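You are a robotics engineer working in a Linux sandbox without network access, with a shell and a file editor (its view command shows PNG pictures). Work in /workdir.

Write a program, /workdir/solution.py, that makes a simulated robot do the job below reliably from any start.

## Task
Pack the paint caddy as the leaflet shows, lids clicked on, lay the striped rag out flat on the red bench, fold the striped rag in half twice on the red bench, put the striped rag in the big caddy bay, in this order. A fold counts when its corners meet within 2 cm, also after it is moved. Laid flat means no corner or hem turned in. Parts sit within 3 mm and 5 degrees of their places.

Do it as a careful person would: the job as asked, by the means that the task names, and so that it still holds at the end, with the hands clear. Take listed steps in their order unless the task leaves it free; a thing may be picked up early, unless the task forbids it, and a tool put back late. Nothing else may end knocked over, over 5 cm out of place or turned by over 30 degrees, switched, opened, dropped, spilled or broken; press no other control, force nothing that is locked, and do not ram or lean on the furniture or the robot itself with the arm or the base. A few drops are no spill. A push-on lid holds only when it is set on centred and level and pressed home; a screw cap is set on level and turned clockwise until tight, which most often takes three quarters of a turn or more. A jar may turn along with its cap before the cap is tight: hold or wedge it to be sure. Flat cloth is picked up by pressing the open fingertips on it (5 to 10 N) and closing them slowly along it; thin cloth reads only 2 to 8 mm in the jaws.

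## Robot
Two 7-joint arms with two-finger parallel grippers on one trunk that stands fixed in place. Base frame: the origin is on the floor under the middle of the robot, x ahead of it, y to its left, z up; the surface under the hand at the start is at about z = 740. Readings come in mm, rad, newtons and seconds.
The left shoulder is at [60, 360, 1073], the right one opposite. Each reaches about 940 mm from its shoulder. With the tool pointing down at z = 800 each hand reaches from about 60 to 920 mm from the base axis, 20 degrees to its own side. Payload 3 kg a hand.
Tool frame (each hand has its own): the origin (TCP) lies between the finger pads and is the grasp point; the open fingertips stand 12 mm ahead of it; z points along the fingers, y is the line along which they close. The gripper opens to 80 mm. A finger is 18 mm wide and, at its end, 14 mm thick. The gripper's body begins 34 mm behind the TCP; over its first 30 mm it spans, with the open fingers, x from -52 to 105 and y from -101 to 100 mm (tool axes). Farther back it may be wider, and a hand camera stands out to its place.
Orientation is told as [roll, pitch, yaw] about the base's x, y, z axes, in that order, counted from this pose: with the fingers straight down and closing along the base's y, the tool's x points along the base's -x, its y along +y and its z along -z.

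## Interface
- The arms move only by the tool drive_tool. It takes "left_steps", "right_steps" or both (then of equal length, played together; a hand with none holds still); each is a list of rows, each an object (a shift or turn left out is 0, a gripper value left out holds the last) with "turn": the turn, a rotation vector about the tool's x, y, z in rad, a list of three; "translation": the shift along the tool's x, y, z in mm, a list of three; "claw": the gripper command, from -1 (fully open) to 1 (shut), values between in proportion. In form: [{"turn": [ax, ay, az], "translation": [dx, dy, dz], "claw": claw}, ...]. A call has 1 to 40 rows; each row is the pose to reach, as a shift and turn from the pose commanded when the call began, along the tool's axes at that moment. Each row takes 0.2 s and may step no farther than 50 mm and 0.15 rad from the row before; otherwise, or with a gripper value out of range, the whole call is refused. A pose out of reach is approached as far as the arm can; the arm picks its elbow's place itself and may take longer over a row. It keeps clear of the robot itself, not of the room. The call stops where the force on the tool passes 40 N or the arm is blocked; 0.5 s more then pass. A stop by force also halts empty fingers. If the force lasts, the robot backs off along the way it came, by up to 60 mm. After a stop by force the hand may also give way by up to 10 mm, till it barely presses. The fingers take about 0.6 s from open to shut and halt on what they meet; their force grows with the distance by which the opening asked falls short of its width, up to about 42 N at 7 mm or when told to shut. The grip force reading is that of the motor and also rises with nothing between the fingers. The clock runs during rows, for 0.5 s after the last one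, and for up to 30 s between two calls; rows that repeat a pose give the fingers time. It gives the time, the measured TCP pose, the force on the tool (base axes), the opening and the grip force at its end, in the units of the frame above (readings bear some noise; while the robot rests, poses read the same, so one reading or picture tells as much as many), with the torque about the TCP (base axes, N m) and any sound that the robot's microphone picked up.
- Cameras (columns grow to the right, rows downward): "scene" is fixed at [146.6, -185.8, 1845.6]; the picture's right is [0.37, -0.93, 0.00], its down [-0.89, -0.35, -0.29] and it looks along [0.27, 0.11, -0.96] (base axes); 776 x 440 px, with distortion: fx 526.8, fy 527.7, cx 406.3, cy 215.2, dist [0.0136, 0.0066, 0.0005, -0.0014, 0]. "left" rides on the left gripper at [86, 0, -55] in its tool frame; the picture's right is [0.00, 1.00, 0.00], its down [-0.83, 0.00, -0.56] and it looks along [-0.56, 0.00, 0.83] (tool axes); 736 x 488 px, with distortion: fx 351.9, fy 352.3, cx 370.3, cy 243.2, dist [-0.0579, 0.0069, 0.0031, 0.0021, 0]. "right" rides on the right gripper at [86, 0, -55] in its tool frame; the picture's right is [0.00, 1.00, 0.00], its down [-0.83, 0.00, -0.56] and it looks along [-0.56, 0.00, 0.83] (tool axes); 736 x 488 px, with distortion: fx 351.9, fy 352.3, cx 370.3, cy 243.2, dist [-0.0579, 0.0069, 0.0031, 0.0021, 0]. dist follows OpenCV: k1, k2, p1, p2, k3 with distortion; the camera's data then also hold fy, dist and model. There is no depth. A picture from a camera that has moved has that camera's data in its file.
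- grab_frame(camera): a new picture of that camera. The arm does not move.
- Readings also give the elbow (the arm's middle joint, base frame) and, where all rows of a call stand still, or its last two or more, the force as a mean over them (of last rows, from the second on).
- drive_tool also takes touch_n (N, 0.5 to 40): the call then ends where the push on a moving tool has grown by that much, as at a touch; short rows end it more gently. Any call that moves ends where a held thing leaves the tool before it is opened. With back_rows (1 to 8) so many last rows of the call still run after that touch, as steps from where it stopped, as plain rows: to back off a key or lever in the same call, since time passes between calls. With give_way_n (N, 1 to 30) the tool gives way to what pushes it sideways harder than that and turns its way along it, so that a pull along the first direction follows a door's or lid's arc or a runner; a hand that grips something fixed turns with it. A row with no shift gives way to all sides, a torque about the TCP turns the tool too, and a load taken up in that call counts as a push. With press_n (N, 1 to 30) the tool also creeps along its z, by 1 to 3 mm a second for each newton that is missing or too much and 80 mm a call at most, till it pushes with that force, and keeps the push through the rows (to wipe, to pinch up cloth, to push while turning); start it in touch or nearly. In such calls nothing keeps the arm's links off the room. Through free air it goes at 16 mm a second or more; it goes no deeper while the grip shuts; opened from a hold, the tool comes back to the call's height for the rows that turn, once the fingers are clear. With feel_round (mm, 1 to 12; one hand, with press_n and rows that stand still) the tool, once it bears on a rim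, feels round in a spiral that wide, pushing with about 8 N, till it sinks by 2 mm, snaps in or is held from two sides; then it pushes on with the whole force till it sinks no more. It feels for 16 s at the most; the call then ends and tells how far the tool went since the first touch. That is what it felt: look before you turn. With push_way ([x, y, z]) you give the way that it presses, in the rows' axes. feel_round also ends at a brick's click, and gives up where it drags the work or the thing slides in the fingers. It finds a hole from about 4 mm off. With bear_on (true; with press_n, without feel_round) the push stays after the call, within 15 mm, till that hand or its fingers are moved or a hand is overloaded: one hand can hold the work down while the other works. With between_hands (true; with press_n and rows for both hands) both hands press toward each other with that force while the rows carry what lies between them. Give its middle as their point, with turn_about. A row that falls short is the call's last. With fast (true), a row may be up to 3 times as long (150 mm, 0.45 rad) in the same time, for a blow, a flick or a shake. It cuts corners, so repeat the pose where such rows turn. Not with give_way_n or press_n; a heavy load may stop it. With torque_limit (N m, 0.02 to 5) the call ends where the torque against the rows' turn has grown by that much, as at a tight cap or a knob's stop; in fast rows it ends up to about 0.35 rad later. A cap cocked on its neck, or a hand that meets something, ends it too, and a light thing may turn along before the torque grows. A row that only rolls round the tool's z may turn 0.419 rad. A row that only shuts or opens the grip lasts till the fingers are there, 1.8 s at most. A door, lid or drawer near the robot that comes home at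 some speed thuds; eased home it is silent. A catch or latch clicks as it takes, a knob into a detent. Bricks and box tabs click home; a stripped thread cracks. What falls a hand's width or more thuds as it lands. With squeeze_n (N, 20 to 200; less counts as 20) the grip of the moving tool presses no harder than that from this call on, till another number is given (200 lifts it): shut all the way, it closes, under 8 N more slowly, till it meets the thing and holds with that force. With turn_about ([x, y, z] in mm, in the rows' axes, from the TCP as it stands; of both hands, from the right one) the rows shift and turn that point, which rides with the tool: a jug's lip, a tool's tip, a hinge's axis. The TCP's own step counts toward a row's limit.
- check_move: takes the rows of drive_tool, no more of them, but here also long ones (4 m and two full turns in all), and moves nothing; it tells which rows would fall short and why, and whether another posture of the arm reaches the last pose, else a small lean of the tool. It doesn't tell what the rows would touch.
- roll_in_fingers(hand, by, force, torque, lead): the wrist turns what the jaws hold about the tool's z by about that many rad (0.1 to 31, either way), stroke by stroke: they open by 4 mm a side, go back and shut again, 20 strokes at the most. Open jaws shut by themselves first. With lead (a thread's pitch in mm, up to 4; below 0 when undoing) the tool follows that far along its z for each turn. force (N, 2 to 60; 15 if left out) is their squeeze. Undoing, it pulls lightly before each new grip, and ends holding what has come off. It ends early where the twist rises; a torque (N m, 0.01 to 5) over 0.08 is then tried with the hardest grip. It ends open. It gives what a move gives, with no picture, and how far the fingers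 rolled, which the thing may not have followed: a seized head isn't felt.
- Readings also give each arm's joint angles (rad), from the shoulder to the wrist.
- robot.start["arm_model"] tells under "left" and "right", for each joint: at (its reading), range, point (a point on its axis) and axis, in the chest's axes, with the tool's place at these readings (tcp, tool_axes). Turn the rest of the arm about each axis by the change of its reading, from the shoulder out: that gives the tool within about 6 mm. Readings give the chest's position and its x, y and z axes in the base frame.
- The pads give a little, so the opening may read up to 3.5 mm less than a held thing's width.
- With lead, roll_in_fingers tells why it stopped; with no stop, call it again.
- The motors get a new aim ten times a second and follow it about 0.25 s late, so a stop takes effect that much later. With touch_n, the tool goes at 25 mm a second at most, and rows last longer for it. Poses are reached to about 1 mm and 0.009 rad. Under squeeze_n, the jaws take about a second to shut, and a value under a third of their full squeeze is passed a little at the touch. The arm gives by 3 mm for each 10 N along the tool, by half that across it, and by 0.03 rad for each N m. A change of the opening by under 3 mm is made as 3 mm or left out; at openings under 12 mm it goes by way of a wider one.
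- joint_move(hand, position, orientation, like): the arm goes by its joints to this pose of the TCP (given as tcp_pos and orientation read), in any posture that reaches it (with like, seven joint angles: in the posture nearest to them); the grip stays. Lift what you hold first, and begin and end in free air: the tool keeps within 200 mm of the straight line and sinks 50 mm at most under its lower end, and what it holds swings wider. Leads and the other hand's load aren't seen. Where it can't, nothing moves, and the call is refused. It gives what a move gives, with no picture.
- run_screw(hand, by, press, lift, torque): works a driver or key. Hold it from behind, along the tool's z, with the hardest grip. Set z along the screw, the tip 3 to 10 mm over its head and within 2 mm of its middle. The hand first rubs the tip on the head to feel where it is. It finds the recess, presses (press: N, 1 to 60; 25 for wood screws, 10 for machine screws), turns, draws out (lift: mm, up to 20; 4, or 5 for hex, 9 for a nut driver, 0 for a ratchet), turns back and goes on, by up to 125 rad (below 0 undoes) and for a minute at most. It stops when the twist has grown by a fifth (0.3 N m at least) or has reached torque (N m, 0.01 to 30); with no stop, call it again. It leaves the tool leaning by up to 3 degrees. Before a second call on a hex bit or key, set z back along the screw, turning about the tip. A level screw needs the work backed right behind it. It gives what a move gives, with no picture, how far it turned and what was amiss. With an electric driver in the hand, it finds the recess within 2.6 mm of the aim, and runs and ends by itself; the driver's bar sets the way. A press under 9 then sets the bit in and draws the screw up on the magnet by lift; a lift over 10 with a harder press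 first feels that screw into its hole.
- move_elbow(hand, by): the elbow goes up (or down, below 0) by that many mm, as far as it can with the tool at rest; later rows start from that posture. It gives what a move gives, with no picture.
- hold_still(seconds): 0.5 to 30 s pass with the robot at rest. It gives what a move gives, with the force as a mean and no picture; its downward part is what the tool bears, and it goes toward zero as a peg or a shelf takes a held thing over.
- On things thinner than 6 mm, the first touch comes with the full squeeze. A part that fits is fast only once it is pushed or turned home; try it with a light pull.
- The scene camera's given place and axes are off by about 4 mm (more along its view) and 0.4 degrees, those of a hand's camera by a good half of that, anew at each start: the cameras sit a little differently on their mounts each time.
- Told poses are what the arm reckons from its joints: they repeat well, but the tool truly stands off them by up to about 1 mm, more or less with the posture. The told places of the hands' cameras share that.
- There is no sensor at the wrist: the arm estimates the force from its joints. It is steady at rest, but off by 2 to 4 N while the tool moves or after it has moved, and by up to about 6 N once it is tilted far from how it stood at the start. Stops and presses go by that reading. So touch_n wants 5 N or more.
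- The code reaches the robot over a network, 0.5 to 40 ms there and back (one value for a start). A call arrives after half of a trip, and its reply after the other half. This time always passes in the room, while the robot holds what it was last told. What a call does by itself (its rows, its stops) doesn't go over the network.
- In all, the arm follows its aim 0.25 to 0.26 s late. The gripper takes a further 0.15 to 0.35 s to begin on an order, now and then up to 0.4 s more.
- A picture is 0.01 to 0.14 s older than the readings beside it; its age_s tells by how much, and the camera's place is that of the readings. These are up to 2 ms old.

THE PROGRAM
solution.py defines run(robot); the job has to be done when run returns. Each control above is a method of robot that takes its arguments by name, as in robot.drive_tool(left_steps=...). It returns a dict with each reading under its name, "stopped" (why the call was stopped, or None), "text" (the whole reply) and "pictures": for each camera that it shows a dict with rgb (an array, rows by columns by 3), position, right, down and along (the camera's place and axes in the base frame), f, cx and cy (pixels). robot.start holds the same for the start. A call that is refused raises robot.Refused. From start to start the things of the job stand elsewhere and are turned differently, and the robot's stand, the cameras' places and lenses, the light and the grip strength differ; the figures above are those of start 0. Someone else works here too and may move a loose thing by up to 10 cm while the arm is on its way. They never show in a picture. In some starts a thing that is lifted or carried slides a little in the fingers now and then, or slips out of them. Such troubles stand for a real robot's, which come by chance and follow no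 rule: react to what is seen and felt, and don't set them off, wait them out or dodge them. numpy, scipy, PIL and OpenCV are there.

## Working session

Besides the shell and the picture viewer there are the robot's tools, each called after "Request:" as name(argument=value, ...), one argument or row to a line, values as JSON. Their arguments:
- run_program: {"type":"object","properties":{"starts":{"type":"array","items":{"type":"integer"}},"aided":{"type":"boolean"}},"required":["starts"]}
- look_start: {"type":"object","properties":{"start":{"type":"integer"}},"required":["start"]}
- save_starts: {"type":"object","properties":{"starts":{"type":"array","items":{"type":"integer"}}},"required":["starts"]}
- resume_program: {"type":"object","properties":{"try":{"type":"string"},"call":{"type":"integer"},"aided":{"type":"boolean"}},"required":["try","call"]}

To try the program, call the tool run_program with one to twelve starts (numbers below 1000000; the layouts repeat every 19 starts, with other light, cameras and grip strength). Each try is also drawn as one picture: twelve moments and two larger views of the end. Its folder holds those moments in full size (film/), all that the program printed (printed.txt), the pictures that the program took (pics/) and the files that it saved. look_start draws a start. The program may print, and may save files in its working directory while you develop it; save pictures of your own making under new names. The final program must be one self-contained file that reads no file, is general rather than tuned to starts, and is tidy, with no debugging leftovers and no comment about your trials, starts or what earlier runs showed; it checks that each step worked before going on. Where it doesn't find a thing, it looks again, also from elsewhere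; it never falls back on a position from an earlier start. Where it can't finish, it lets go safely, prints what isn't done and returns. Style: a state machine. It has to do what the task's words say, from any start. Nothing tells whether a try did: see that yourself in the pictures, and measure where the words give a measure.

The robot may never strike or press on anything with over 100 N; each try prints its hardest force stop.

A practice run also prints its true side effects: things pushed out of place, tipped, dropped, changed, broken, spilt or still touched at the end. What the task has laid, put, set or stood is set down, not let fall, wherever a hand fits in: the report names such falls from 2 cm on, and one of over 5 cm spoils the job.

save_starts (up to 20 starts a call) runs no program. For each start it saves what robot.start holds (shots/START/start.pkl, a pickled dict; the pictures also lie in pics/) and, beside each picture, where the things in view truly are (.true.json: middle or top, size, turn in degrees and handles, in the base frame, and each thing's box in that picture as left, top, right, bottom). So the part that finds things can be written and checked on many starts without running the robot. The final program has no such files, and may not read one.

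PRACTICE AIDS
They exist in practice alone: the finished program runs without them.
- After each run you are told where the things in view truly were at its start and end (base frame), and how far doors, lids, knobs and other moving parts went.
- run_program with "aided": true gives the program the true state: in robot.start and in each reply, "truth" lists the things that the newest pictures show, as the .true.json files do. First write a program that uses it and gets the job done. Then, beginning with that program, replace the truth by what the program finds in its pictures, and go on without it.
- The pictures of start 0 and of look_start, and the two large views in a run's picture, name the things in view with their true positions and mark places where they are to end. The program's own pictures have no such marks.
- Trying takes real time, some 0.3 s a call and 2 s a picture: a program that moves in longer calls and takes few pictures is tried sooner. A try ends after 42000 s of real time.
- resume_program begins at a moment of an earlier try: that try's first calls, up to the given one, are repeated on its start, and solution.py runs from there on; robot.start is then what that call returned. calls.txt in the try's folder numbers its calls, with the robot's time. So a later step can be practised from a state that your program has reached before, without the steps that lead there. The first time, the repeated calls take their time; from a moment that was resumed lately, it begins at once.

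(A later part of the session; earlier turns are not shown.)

```bash
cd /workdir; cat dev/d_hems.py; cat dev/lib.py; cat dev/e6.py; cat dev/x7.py
```

```text
from mksite import *
from s_spread import spreads,describe
out=[]
for run in sys.argv[1:]:
    S=spreads([run])
    for d in sorted(glob.glob(f'/workdir/data/{run}_start*')):
        site,St=mksite(d); L={l['n']:l for _,l in St}
        for A in S:
            if A['s']!=d.split('start')[1] or A['ok'] or A['states'][-1][1]<0.6: continue
            l=L[A['last']]
            try: o,v=outline_of(site,l)
            except Setback: continue
            c=A['states'][-1][0]
            out.append(dict(name=f"{run} {A['s']} {A['last']}",o=o,c=c,held=A['held'],fr=A['fr'],open=A['states'][-1][1]))
            o.grain=o.grain.astype(np.complex64)
pickle.dump([dict(s,o=dict(s['o'].__dict__,grid=(s['o'].grid.origin,s['o'].grid.xy.shape))) for s in out],open('/workdir/data/hems.pkl','wb')); print(len(out))
import sys,time,collections,functools; sys.path.insert(0,'/workdir/dev')
from rl import *; from mont import mont
for _f in sorted(glob.glob('/workdir/parts/*.py')): exec(compile(open(_f).read(),_f,'exec'))
np.set_printoptions(precision=2,suppress=True,linewidth=200)
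PAL=np.array([(0,0,0),(90,90,150),(0,0,255),(120,170,200),(255,255,255),(0,128,255),(0,255,255),(255,80,0),(0,200,0),(90,90,90)],np.uint8)
@functools.cache
def gains_of(d,c):
    f=sorted(p for p in glob.glob(f'{d}/*_{c}.png') if not os.path.basename(p).startswith('000'))[0]
    return white_balance(cv2.imread(f)[:,:,::-1])
def V(l,m=np.zeros(6)):
    c=l['kw']['camera']; pic=getpic(l)
    v=View(pic,l[c+'_gripper_width'],m[c] if isinstance(m,dict) else m,gains_of(os.path.dirname(l['png']),c)); v.rgb=pic['rgb']; return v
def both(v): return [v.rgb[::-1,::-1,::-1],PAL[v.classes][::-1,::-1]]
class Fake: pass
def fake_site(l):
    r=Fake(); r.start=l; return Workplace(r)

# ---- dev hooks
_TAB = np.array([[531.0, 46.0], [640.0, 79.0], [627.0, 158.0], [654.0, 35.0], [681.0, 46.0], [681.0, 96.0], [631.0, 196.0], [688.0, 162.0], [731.0, 196.0], [631.0, 46.0], [581.0, 96.0], [581.0, 46.0], [616.0, -42.0], [669.0, 177.0], [631.0, 46.0], [731.0, 196.0], [699.0, 20.0], [679.0, 84.0], [632.0, 85.0]])
_ch = Folder.check_hold
def _check_hold(self):
    for h in self.site.busy: self.site.robot.grab_frame(camera=h)
    _ch(self)
Folder.check_hold = _check_hold
def _true(f, tag, frame=None):
    t = f.site.robot.truth.get('striped rag')
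    if t:
        c = np.array(t['own_corners'], float)
        if frame is not None: c = within(frame, c)
        d = c[:, None] - c
        print('TRUE', tag, c.round().astype(int).tolist(), 'xy', round(np.linalg.norm(d[..., :2], axis=2).max()), '3d', round(np.linalg.norm(d, axis=2).max()), t['lies_open'], t['top_z'])
_ne = Folder.is_neat
def _is_neat(self, loft=1):
    r = _ne(self, loft); o = self.outline
    print('QUAD', self.folds, r, side_lengths(self.corners).round().tolist(), o.gaps(self.corners).round().tolist(), round(o.area / side_lengths(self.corners).mean(axis=1).prod(), 3), o.bluntness(self.corners).round().tolist(), round(self.misfit(loft), 1) if self.folds == 2 and self.has_size() else '', 'lifts', self.lifts)
    if r or self.folds: _true(self, self.folds)
    return r
Folder.is_neat = _is_neat
_rs = run_states
CAP = 5200
def run_states(robot, steps, state):
    def wrap_(k, f):
        def g():
            print('==', k.name, getattr(f.__self__, 'name', ''), round(_tm.time() - robot.t0))
            if _tm.time() - robot.t0 > CAP and k.name not in ('READ_RAG', 'CHECK_BAY', 'STOW_RAG', 'UNCURL_RAG', 'TURN_RAG', 'FOLD_TWICE', 'CENTRE_RAG'): raise RuntimeError('cap')
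            return f()
        return g
    if State.READ_RAG in steps: variant(robot)
    else: robot.layout = int(np.linalg.norm(_TAB - robot.truth['striped rag']['centre'][:2], axis=1).argmin()) if 'striped rag' in robot.truth else 0
    return _rs(robot, {k: wrap_(k, f) for k, f in steps.items()}, state)
def variant(robot): pass

def T(site, tag, frame=None, cam='scene'):
    if cam: site.robot.grab_frame(camera=cam)
    t = site.robot.truth['striped rag']; c = np.array(t['own_corners'], float)
    if frame is not None: c = within(frame, c)
    print('RAG', tag, (c - (0, 0, 740)).round().astype(int).tolist(), t['lies_open'], t['top_z'] - 740, 'w', [site.arms.width(h) for h in HANDS], '#', site.robot.n)
    return c
_fa = Folder.find_again
def _find_again(self, frame, guess, reach):
    l = _fa(self, frame, guess, reach); self.last = l
    print('RAG refound', ((l - guess) * (1, 1, 57.3)).round(1).tolist()); T(self.site, 'mid', l, None)
    return l
Folder.find_again = _find_again
_lh = Folder.let_hem_go
def _lgo(self, way):
    fr = getattr(self, 'last', None)
    T(self.site, 'over', fr, None)
    if fr is not None: print('RAG hands', [(within(fr, self.arms.place(h)) - (0, 0, 740)).round().tolist() for h in HANDS])
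    _lh(self, way)
    T(self.site, 'gone', fr, 'left'); self.site.robot.grab_frame(camera='right')
Folder.let_hem_go = _lgo
_sh = Folder.stroke_hem
def _stroke(self, *a):
    _sh(self, *a); T(self.site, 'stroked', subframe(self.last, -a[-1], 0), 'left'); self.site.robot.grab_frame(camera='right'); self.last = None
Folder.stroke_hem = _stroke
_pt = Folder.pull_taut
def _pull(self, slack):
    fr = between(self.arms.aim['right'][0], self.arms.aim['left'][0]); T(self.site, f"lifted {norm(self.arms.aim['right'][0] - self.arms.aim['left'][0]) / 2:.0f}", fr, 'left')
    r = _pt(self, slack); T(self.site, f'taut {r:.0f}', fr, 'left'); self.site.robot.grab_frame(camera='right')
    return r
Folder.pull_taut = _pull
def go_on(f, state, n):
    steps = dict(FOLD_ONCE=f.fold_over, FOLD_TWICE=f.fold_over)
    for _ in range(n):
        print('==', state.name, round(_tm.time() - f.site.robot.t0), '#', f.site.robot.n)
        if state in (State.DONE, State.HANG_RAG): break
        state = (steps.get(state.name) or getattr(f, state.name.lower()))()
_lb = Folder.left_behind
def _left(self, source):
    r = _lb(self, source); T(self.site, f'behind {r}', source, 'right')
    return r
Folder.left_behind = _left
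_pi = Folder.pinch
def _pinch(self, poses, opening, anchor=(0, 0), check=True):
    _pi(self, poses, opening, anchor, check)
    if not check:
        for h in HANDS: self.site.robot.grab_frame(camera=h)
Folder.pinch = _pinch
```

```bash
cd /workdir; cat parts/10_motion.py
```

```text
import contextlib
import enum
import itertools
import math

import cv2
import numpy as np
from scipy import ndimage
from scipy.optimize import least_squares
from scipy.spatial.transform import Rotation

HANDS = ("left", "right")
OTHER = {"left": "right", "right": "left"}
SIDE = {"left": 1.0, "right": -1.0}
UP = np.array([0.0, 0.0, 1.0])
FINGERS_DOWN = np.diag([-1.0, 1.0, -1.0])
TIP = 12.0
JAW = 80.0
SHOULDER = {hand: np.array([60.0, 360.0 * SIDE[hand], 1073.0]) for hand in HANDS}
WRIST_NEAR, WRIST_FAR, LEAST_BEND = 235.0, 700.0, -0.5
HAND_HULL = np.array([(x, side * y, z) for x, y, z in (
    (0, 36, TIP), (0, 56, -15), (-52, 101, -34), (0, 101, -34), (40, 101, -34), (108, 30, -34), (-85, 30, -100),
    (85, 30, -100), (-85, 85, -100), (0, 85, -100), (85, 85, -100), (-85, 85, -150), (85, 85, -150), (-85, 85, -200),
    (85, 85, -200), (-85, 85, -250), (85, 85, -250)) for side in (-1, 1)])


class Setback(Exception):
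    """A step did not work as it should."""


def attitude(yaw=0.0, pitch=0.0, roll=0.0):
    """Tool axes (as columns) for an orientation in the robot's convention."""
    return Rotation.from_euler("xyz", [roll, pitch, yaw]).as_matrix() @ FINGERS_DOWN


def turned(vector):
    return Rotation.from_rotvec(vector).as_matrix()


def turn_between(a, b):
    """Rotation vector, in the axes of a, that takes the axes a to the axes b."""
    return Rotation.from_matrix(a.T @ b).as_rotvec()


def wrap(angle, period=2 * math.pi):
    return (angle + period / 2) % period - period / 2


def heading(angle):
    return np.array([math.cos(angle), math.sin(angle)])


def bearing(vector):
    return math.atan2(vector[1], vector[0])


def norm(vector):
    return float(np.linalg.norm(vector))


def unit(vector):
    return np.asarray(vector, float) / max(norm(vector), 1e-9)


def at(xy, z):
    return np.array([xy[0], xy[1], z], float)


def wrist_from_shoulder(hand, place, axes):
    """How far the wrist lies from the shoulder along the tool and across it, with the tool at this pose."""
    arm = np.asarray(place, float) - 207 * axes[:, 2] - SHOULDER[hand]
    along = arm @ axes[:, 2]
    return along, np.sqrt(np.maximum((arm * arm).sum(axis=-1) - along ** 2, 0)) - 88


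def stretch(hand, place, axes=FINGERS_DOWN):
    return np.hypot(*wrist_from_shoulder(hand, place, axes))


def wrist_bend(hand, place, axes):
    """About what the arm's sixth joint reads with the tool at this pose."""
    along, across = wrist_from_shoulder(hand, place, axes)
    span = np.maximum(np.hypot(along, across), 1)
    return np.arctan2(across, along) - np.arccos(np.minimum((47620 + span ** 2) / (785.6 * span), 1)) - 0.212


def angles(hand, place, axes):
    """Yaw, pitch and roll of a pose, the yaw wound as the wrist can take it, and the wrist's twist."""
    roll, pitch, yaw = Rotation.from_matrix(axes @ FINGERS_DOWN).as_euler("xyz")
    outward = bearing(place - 207 * axes[:, 2] - SHOULDER[hand])
    twist = wrap(SIDE[hand] * (yaw - outward) + 0.785)
    return np.array([outward + SIDE[hand] * (twist - 0.785), pitch, roll]), twist


def in_reach(hand, place, axes, spare=0.0):
    return (WRIST_NEAR <= stretch(hand, place, axes) <= WRIST_FAR - spare
            and abs(angles(hand, place, axes)[1]) < 2.7)


def clearance(place, axes, opening, points):
    """How far the hand at this pose stays from points that stand on the bench."""
    x, y, z = ((points - place) @ axes).T
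    y, half = abs(y), opening / 2
    parts = [(-10, 10, half, half + 16, TIP), (-11, 11, half, half + 28, -15),
             (-52, 40, -1e3, 101, -34), (40, 108, -1e3, 30, -34), (-85, 85, -1e3, 85, -100)]
    return min(np.max([x0 - x, x - x1, y0 - y, y - y1, 2 * (z - front)], axis=0).min()
               for x0, x1, y0, y1, front in parts)


def lowest_of_hand(place, axes, opening):
    corners = [(x, y * side, z) for side in (-1, 1) for x, y, z in (
        (-9, opening / 2 + 14, TIP), (9, opening / 2 + 14, TIP), (-52, 101, -34), (40, 101, -34), (105, 30, -34))]
    return float((place + np.array(corners) @ axes.T)[:, 2].min())


class Arms:
    """Moves the hands through poses given in the base frame."""

    def __init__(self, robot):
        self.robot = robot
        self.reading = robot.start
        self.aim = {hand: self.pose(hand) for hand in HANDS}
        self.heard = ""
        self.stuck = set()
        self.tolerance = 6.0

    def pose(self, hand):
        roll, pitch, yaw = self.reading[hand + "_orientation"]
        return np.array(self.reading[hand + "_tcp_pos"], float), attitude(yaw, pitch, roll)

    def place(self, hand):
        return self.pose(hand)[0]

    def width(self, hand):
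        return float(self.reading[hand + "_gripper_width"])

    def force(self, hand):
        return np.array(self.reading[hand + "_contact_force"], float)

    def is_cramped(self, hand):
        joints = self.reading[hand + "_joint angles"]
        return hand in self.stuck or abs(joints[2]) > 1.0 or abs(joints[4]) > 1.4 or joints[5] < 0.1

    def _steps(self, hand, poses):
        origin, axes = self.aim[hand]
        steps = []
        for place, facing, opening in poses:
            step = {"translation": (axes.T @ (place - origin)).tolist(), "turn": turn_between(axes, facing).tolist()}
            if opening is not None:
                step["claw"] = float(np.clip(1 - 2 * opening / JAW, -1, 1))
            steps.append(step)
        return steps

    def allows(self, hand, route):
        steps = self._steps(hand, [(place, axes, None) for place, axes in route])
        return "short" not in self.robot.check_move(**{hand + "_steps": steps})["text"]

    def play(self, rows, **options):
        """Play rows of (place, axes, opening or None) for each hand; true if a wanted touch ended them."""
        for first in range(0, len(next(iter(rows.values()))), 40):
            part = {hand: poses[first:first + 40] for hand, poses in rows.items()}
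            steps = {hand + "_steps": self._steps(hand, poses) for hand, poses in part.items()}
            self.reading = self.robot.drive_tool(**steps, **options)
            stopped, text = self.reading["stopped"], self.reading["text"]
            self.heard += "".join(line for line in text.splitlines() if line.startswith("heard"))
            missed = 0.0
            for hand, poses in part.items():
                (place, facing, _), (here, axes) = poses[-1], self.pose(hand)
                off = max(norm(here - place), 125 * norm(turn_between(axes, facing)))
                self.aim[hand] = (here, axes) if stopped or off > 5 or "press_n" in options else (place, facing)
                missed = max(missed, off)
            if stopped and "touch_n" in options and "the force on the tool" in stopped:
                return True
            if stopped:
                raise Setback(f"the move was stopped ({stopped})")
            if "out of reach" in text and missed > self.tolerance:
                self.stuck |= {hand for hand in part if f"{hand} hand out of reach" in text}
                raise Setback("a hand fell short of its aim")
        return False

    def unwind(self, hand, place, axes):
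        """Go to a pose in free air by the joints, ending with the elbow up."""
        (yaw, pitch, roll), twist = angles(hand, place, axes)
        like = [-SIDE[hand] * bearing(place - SHOULDER[hand]), -0.1, 0.0, 2.2, 0.0, 1.0 + pitch, twist - 0.785]
        self.reading = self.robot.joint_move(hand=hand, position=place.tolist(), like=[float(q) for q in like],
                                             orientation=[float(roll), float(pitch), float(wrap(yaw))])
        self.aim[hand] = self.pose(hand)
        self.stuck.discard(hand)

    def route(self, hand, place, axes, height):
        """Poses that lead up to a height, across, round the shoulder if need be, and down to a pose."""
        start, facing = self.aim[hand]
        first, last = at(start, max(start[2], height)), at(place, max(place[2], height))
        before, after = angles(hand, first, facing)[0], angles(hand, last, axes)[0]
        route = [(first, facing)]
        for share in np.arange(1, 6) / 6:
            via, turn = first + share * (last - first), attitude(*(before + share * (after - before)))
            while stretch(hand, via, turn) < WRIST_NEAR + 10:
                via = via + 5 * unit(at(via - SHOULDER[hand], 0))
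            route.append((via, turn))
        return route + [(last, axes), (np.asarray(place, float), axes)]

    def travel(self, routes, speed=240.0, spin=0.7, opening=None, **options):
        """Take hands along routes of (place, axes) together, easing in and out."""
        legs = {}
        for hand, route in routes.items():
            poses = [self.aim[hand]] + [(np.asarray(p, float), a) for p, a in route]
            times = [max(norm(b[0] - a[0]) / speed, norm(turn_between(a[1], b[1])) / spin, 1e-6)
                     for a, b in zip(poses, poses[1:])]
            legs[hand] = poses, np.concatenate([[0.0], np.cumsum(times)])
        needed = max(times[-1] for _, times in legs.values()) / 0.2
        count = 1
        while True:
            index = np.arange(count)
            pace = np.minimum(1.0, (np.minimum(index, index[::-1]) + 1) * 0.4)
            if pace.sum() >= needed:
                break
            count += 1
        rows = {}
        for hand, (poses, times) in legs.items():
            rows[hand] = []
            gap = opening.get(hand) if isinstance(opening, dict) else opening
            for t in np.cumsum(pace) / pace.sum() * times[-1]:
                k = int(np.clip(np.searchsorted(times, t) - 1, 0, len(poses) - 2))
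                share = (t - times[k]) / (times[k + 1] - times[k])
                (p, a), (q, b) = poses[k], poses[k + 1]
                rows[hand].append((p + share * (q - p), a @ turned(share * turn_between(a, b)), gap))
        return self.play(rows, **options)

    def move(self, hand, place, axes=None, **options):
        return self.travel({hand: [(place, self.aim[hand][1] if axes is None else axes)]}, **options)

    def jaws(self, hands, openings, **options):
        """Step the fingers through these openings with the hands at rest."""
        return self.play({hand: [(*self.aim[hand], gap) for gap in openings] for hand in hands}, **options)
```

```bash
cd /workdir; cat parts/30_cell.py
```

```text
# ---------------------------------------------------------------- the workplace

class State(enum.Enum):
    SURVEY = enum.auto()
    CHOOSE = enum.auto()
    SEARCH = enum.auto()
    NUDGE = enum.auto()
    PICK = enum.auto()
    SET_DOWN = enum.auto()
    SEAT_POT = enum.auto()
    FIT_LID = enum.auto()
    LAY_BRUSH = enum.auto()
    TRIM_BRUSH = enum.auto()
    CHECK_CADDY = enum.auto()
    READ_RAG = enum.auto()
    HANG_RAG = enum.auto()
    SPAN_RAG = enum.auto()
    SPREAD_RAG = enum.auto()
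    SMOOTH_RAG = enum.auto()
    FOLD_ONCE = enum.auto()
    FOLD_TWICE = enum.auto()
    UNCURL_RAG = enum.auto()
    TURN_RAG = enum.auto()
    STOW_RAG = enum.auto()
    CENTRE_RAG = enum.auto()
    CHECK_BAY = enum.auto()
    RECOVER = enum.auto()
    GIVE_UP = enum.auto()
    DONE = enum.auto()


BENCH_HALF = np.array([350.0, 625.0])
BARE = (BENCH, RED)
NOT_BARE = votes(set(range(HIDDEN)) - set(BARE))
BENCH_PATTERN = [(border(*(BENCH_HALF + gap), 30), votes(BARE) if gap < 0 else NOT_BARE, 1.0) for gap in (-14, -4, 4, 14)]
# The leaflet's frame: the origin is the middle of its lower edge, and it leans back along x.
PAPER = votes((WHITE, WOOD))
LEAFLET_PATTERN = [(patch(4, 16, -204, 204, 2, 24), PAPER, 3.0), (patch(60, 180, -200, 200, 3, 10), PAPER, 2.0),
                   (patch(-14, -5, -204, 204, 2, 24), votes(BARE), 3.0),
                   (patch(4, 60, -218, 218, 5, 2), votes(BARE), 1.5)]
LEAFLET_SLOPE, LEAFLET_TOP = 1.9, BENCH_Z + 265
LEAFLET_POINTS = np.array([(x, y, min(BENCH_Z + 10 + LEAFLET_SLOPE * x, LEAFLET_TOP))
                           for x, y in patch(0, 195, -210, 210, 14, 22)])
CADDY_POINTS = np.array([at(xy, CADDY_TOP) for xy in np.vstack(
    [border(139, 164, 36), patch(-139, 139, -112, -26, 28, 7)])])
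OVERVIEWS = [{"left": ((572, 150, 1180), (0, 0.75, 0)), "right": ((586, -380, 1184), (0, 0.8, 0))},
             {"left": ((570, 360, 1180), (0, 0.4, 0)), "right": ((510, -220, 1180), (0, 0.4, 0))},
             {"left": ((668, 450, 1126), (-0.3, 0.55, 0)), "right": ((460, -80, 1150), (0.3, 0.6, 0))}]
PARKING = {"left": (np.array([400.0, 680.0, 1000.0]), attitude(0.5)),
           "right": (np.array([560.0, -400.0, 1070.0]), attitude(0.0, 0.35, 0.45))}


class Workplace:
    """The robot, and what it has found out about the bench and the things on it."""

    def __init__(self, robot):
        self.robot = robot
        self.arms = Arms(robot)
        self.mounts, self.gains, self.doubts = {}, {}, 0
        self.bench = self.caddy = self.leaflet = None
        self.things = {}
        self.packed = set()
        self.busy = []
        self.grid = Grid((620, 0), 760, 4.0)
        self.bare = np.zeros(self.grid.xy.shape[:2], bool)
        self.clutter = np.zeros((0, 3))

    def look(self, hand):
        picture = self.robot.grab_frame(camera=hand)["pictures"][hand]
        if hand not in self.gains:
            self.gains[hand] = white_balance(picture["rgb"])
        return View(picture, self.arms.width(hand), self.mounts.get(hand, np.zeros(6)), self.gains[hand])

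    def look_at(self, hand, target, distance, axes):
        """Point the hand's camera at a place from this distance and take a picture."""
        place = target - axes @ (CAMERA_PLACE + distance * CAMERA_AXES[2])
        outward = unit(at(place - SHOULDER[hand], 0))
        for _ in range(60):
            span = stretch(hand, place, axes)
            if WRIST_NEAR + 15 < span < WRIST_FAR - 10 and clearance(place, axes, JAW, self.obstacles()) > 25:
                break
            place = place + (8 * outward if span <= WRIST_NEAR + 15 else 3 * UP - 8 * outward)
        self.go(hand, place, axes, opening=JAW)
        return self.look(hand)

    def overview(self, number):
        """A picture from each hand, high above the bench; each number gives other points of view."""
        rounds, index = divmod(number, len(OVERVIEWS))
        aside = 25.0 * min(rounds, 1) * heading(math.pi + 1.2 * math.sin(2.4 * rounds))
        self.arms.travel({hand: self.way(hand, place + at(aside, 0), attitude(*turn))
                          for hand, (place, turn) in OVERVIEWS[index].items()}, opening=JAW)
        return [self.look(hand) for hand in HANDS]

    def goal(self, name):
        """A pot, a lid or the brush where the leaflet shows it."""
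        kind, paint = name
        spot, z = {"pot": (HOLES.get(paint), CADDY_FLOOR + 31), "lid": (HOLES.get(paint), CADDY_FLOOR + 60),
                   "brush": (SLOT_MIDDLE, SLOT_FLOOR + BRUSH_THICK / 2)}[kind]
        return Thing(kind, paint, at(placed(self.caddy, spot), z), turned(UP * self.caddy[2]))

    def ground(self, xy):
        """Height of what a thing at this place stands on."""
        local = within(self.caddy, xy[:2])
        if (abs(local) > CADDY_HALF).any():
            return BENCH_Z
        return CADDY_FLOOR if (abs(local - BAY_MIDDLE) < BAY_HALF).all() else CADDY_TOP

    def on_bench(self, points, margin):
        return (abs(within(self.bench, points)[..., :2]) < BENCH_HALF - margin).all(axis=-1)

    def beside_caddy(self, points):
        """Distance of points from the caddy's sides."""
        return np.linalg.norm(np.maximum(abs(within(self.caddy, points)[..., :2]) - CADDY_HALF, 0), axis=-1)

    def beside_leaflet(self, points):
        local = within(self.leaflet, points)[..., :2] - (100, 0)
        return np.linalg.norm(np.maximum(abs(local) - (100, 210), 0), axis=-1)

    def room(self, points):
        """Distance of points from the bench's edges, the caddy and the leaflet."""
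        inside = (BENCH_HALF - abs(within(self.bench, points)[..., :2])).min(axis=-1)
        return np.min([inside, self.beside_caddy(points), self.beside_leaflet(points)], axis=0)

    def above_furniture(self, points):
        """How well points in space keep clear of the caddy and the leaflet."""
        height = points[..., 2]
        before = (height - BENCH_Z - 10) / LEAFLET_SLOPE - within(self.leaflet, points)[..., 0]
        leaflet = np.max([self.beside_leaflet(points), before, height - LEAFLET_TOP], axis=0) - 11
        return np.minimum(leaflet, np.maximum(self.beside_caddy(points), 2 * (height - CADDY_TOP)))

    def obstacles(self, without=None):
        parts = [self.clutter, np.array([[0.0, 0.0, 0.0]])]
        parts += [thing.outline() for name, thing in self.things.items() if name != without]
        parts += [self.goal(name).outline() for name in self.packed if name != without]
        parts += [placed(pose, points) for pose, points in ((self.caddy, CADDY_POINTS), (self.leaflet, LEAFLET_POINTS))
                  if pose is not None]
        return np.vstack(parts)

    def lifted(self, place, axes, opening):
        """The lowest place above this one at which the hand is clear of everything."""
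        points = self.obstacles()
        while clearance(place, axes, opening, points) < 6:
            place = place + 2 * UP
        return place

    def way(self, hand, place, axes, load=None):
        """The lowest route on which the hand and its load pass over everything."""
        points = self.obstacles(load.name if load else None)
        start = self.arms.aim[hand][0]
        floor = BENCH_Z + 60 if norm((place - start)[:2]) > 15 else BENCH_Z
        for height in np.arange(max(min(start[2], place[2]), floor), BENCH_Z + 330, 10).tolist() + [BENCH_Z + 330]:
            route = self.arms.route(hand, place, axes, height)
            poses = [(p + share * (q - p), a @ turned(share * turn_between(a, b)))
                     for (p, a), (q, b) in zip(route, route[1:-1]) for share in (0.0, 0.25, 0.5, 0.75, 1.0)]
            if all(self._passes(*pose, points, load) for pose in poses):
                break
        return route

    @staticmethod
    def _passes(place, axes, points, load):
        points = points[(abs(points - place)[:, :2] < 230).all(axis=1) & (points[:, 2] > place[2] - 130)]
        if load is not None:
            shape = load.carried(place, axes).outline()
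            low, high = shape.min(axis=0) - (20, 20, 16), shape.max(axis=0) + (20, 20, 1e3)
            if low[2] < BENCH_Z + 10 or ((points > low) & (points < high)).all(axis=1).any():
                return False
        return not len(points) or min(clearance(place, axes, gap, points) for gap in (0, JAW)) > 24

    def go(self, hand, place, axes, load=None, opening=None):
        """Take a hand to a pose while the other one, unless it holds the rag, gets out of its way."""
        routes = {hand: self.way(hand, place, axes, load)}
        other = OTHER[hand]
        aside, facing = PARKING[other]
        aside = aside + (0, SIDE[other] * max(420 - SIDE[other] * (aside - place)[1], 0), 0)
        if other not in self.busy and norm(self.arms.aim[other][0] - aside) > 20:
            routes[other] = self.way(other, aside, facing)
        self.arms.travel(routes, opening={hand: opening})

    def find_furniture(self, views):
        """Find the bench, the caddy and the leaflet, and blank out the last two; true if all are known."""
        if self.bench is None:
            bench, score = match_pattern(views, BENCH_PATTERN, BENCH_Z, (650, 0), 300,
                                         np.radians(np.arange(-16, 16.1, 1)), 4.0)
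            if score < 0.2:
                return False
            self.bench = bench
        caddy, score = max((find_pattern([view], CADDY_PATTERN, CADDY_TOP, self.bench, 520) for view in views[1::2]),
                           key=lambda found: found[1])
        if score < 0.45:
            return False
        self.caddy = caddy
        for view in views:
            self.hide_caddy(view)
        if self.leaflet is None:
            leaflet, score = match_pattern(views, LEAFLET_PATTERN, BENCH_Z, self.bench, 520,
                                           self.bench[2] + np.radians(np.arange(-40, 40.1, 2)), 4.0)
            if score < 0.3 or not self.on_bench(placed(leaflet, (100, 0)), 60):
                return False
            self.leaflet = leaflet
        for view in views:
            self.hide_leaflet(view)
        return True

    def hide_caddy(self, view):
        view.hide(placed(self.caddy, [at(xy, z) for xy in border(*CADDY_HALF, 6) for z in (BENCH_Z, CADDY_TOP)]))

    def hide_leaflet(self, view):
        view.hide(placed(self.leaflet, np.vstack([LEAFLET_POINTS, np.minimum(LEAFLET_POINTS, BENCH_Z)])))

    def find_caddy_from_above(self):
        """Look down into the big bay and note where the caddy is; gives the picture."""
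        for distance in (330, 430):
            view = self.look_at("right", at(placed(self.caddy, BAY_MIDDLE + (50, 0)), CADDY_FLOOR), distance,
                                attitude(self.caddy[2], 0.5))
            pose, score = find_pattern([view], CADDY_PATTERN, CADDY_TOP, self.caddy, 130)
            if score > 0.3:
                self.caddy = fit_edges(view, pose, CADDY_EDGES)[0]
                return view
        raise Setback("the caddy is not to be seen")

    def calibrate_camera(self, hand):
        """Find how the hand's camera sits on its mount by looking at the caddy from several sides."""
        target = at(placed(self.caddy, (-20, -50 if hand == "right" else 20)), CADDY_TOP)
        outward = bearing(target - SHOULDER[hand])
        stands = {"right": ((0.8, 0.35, 330), (0.0, 0.0, 240), (-0.8, 0.35, 300)),
                  "left": ((0.6, 0.0, 400), (0.0, -0.2, 330), (-0.6, 0.0, 400))}[hand]
        views = [self.look_at(hand, target, distance + 25 * self.doubts, attitude(outward + yaw, pitch))
                 for yaw, pitch, distance in stands]
        mount, caddy, agreement = max((calibrate(views, self.caddy, depth) for depth in range(-12, 13, 6)),
                                      key=lambda fit: fit[2])
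        if agreement < (0.76 if hand == "right" else 0.58) - 0.08 * self.doubts or norm(mount[:3]) > 22:
            self.doubts += 1
            raise Setback(f"the {hand} camera's pictures of the caddy disagree")
        self.mounts[hand] = mount
        if hand == "right":
            self.caddy = caddy

    def confirm_caddy(self, view, load=None):
        """Refine the caddy's pose in a close picture; false if it is not where it was."""
        blockers = [self.goal(name) for name in self.packed] + ([load] if load else [])
        pose, support, agreement = fit_edges(view, self.caddy, CADDY_EDGES, [b for b in blockers if b.kind in SIZES])
        needed = (0, 21) if load and load.kind == "brush" else (8, 30)
        if (support < needed).any() or agreement < 0.55 or norm((pose - self.caddy)[:2]) > 6:
            return False
        if support[0] > 15:
            self.caddy = pose
        return True

    def map_bench(self, views):
        """Note where the bench is bare, and take whatever else lies on it for a heap of cloth."""
        cells = self.grid.level(BENCH_Z)
        seen = np.array([view.classes_at(cells) for view in views])
        usable = self.on_bench(cells, 8) & (self.beside_caddy(cells) > 6) & (self.beside_leaflet(cells) > 6)
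        self.bare = np.isin(seen, BARE).any(axis=0)
        for thing in self.things.values():
            index = np.round((thing.outline()[:, 1::-1] - self.grid.origin[::-1]) / self.grid.cell).astype(np.int32)
            under = cv2.fillConvexPoly(np.zeros(self.bare.shape, np.uint8), cv2.convexHull(index), 1)
            self.bare |= ndimage.binary_dilation(under, iterations=2)
        heap = ndimage.binary_opening(usable & ~self.bare & (seen != HIDDEN).any(axis=0), iterations=4)
        blobs, count = ndimage.label(heap)
        pale = ndimage.sum_labels((seen == WHITE).any(axis=0), blobs, np.arange(count + 1)) * self.grid.cell ** 2
        heap &= pale[blobs] > 4000
        depth = ndimage.distance_transform_edt(heap) * self.grid.cell
        self.clutter = np.dstack([self.grid.xy, BENCH_Z + np.minimum(8 + 1.6 * depth, 65)])[::2, ::2][heap[::2, ::2]]
        self.bare = usable & ~heap & (seen != HIDDEN).any(axis=0)

    def retreat(self):
        """Lift the free hands clear, and bring an arm that is stuck or cramped back to an easy posture."""
        arms = self.arms
        for hand in sorted(set(HANDS) - set(self.busy), key=lambda h: -arms.place(h)[2]):
            for outward in (0, 40):
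                place = arms.aim[hand][0]
                apart = at(place - arms.aim[OTHER[hand]][0], 0)
                clear = at(place + unit(apart) * np.clip(290 - norm(apart), 0, 50), max(place[2], BENCH_Z + 170))
                with contextlib.suppress(Setback):
                    if norm(clear - place) > 1:
                        arms.move(hand, clear + outward * unit(at(place - SHOULDER[hand], 0)))
                    break
        for hand in HANDS:
            if hand not in self.busy and arms.is_cramped(hand) and arms.place(hand)[2] > BENCH_Z + 75:
                with contextlib.suppress(self.robot.Refused):
                    arms.unwind(hand, *PARKING[hand])
```

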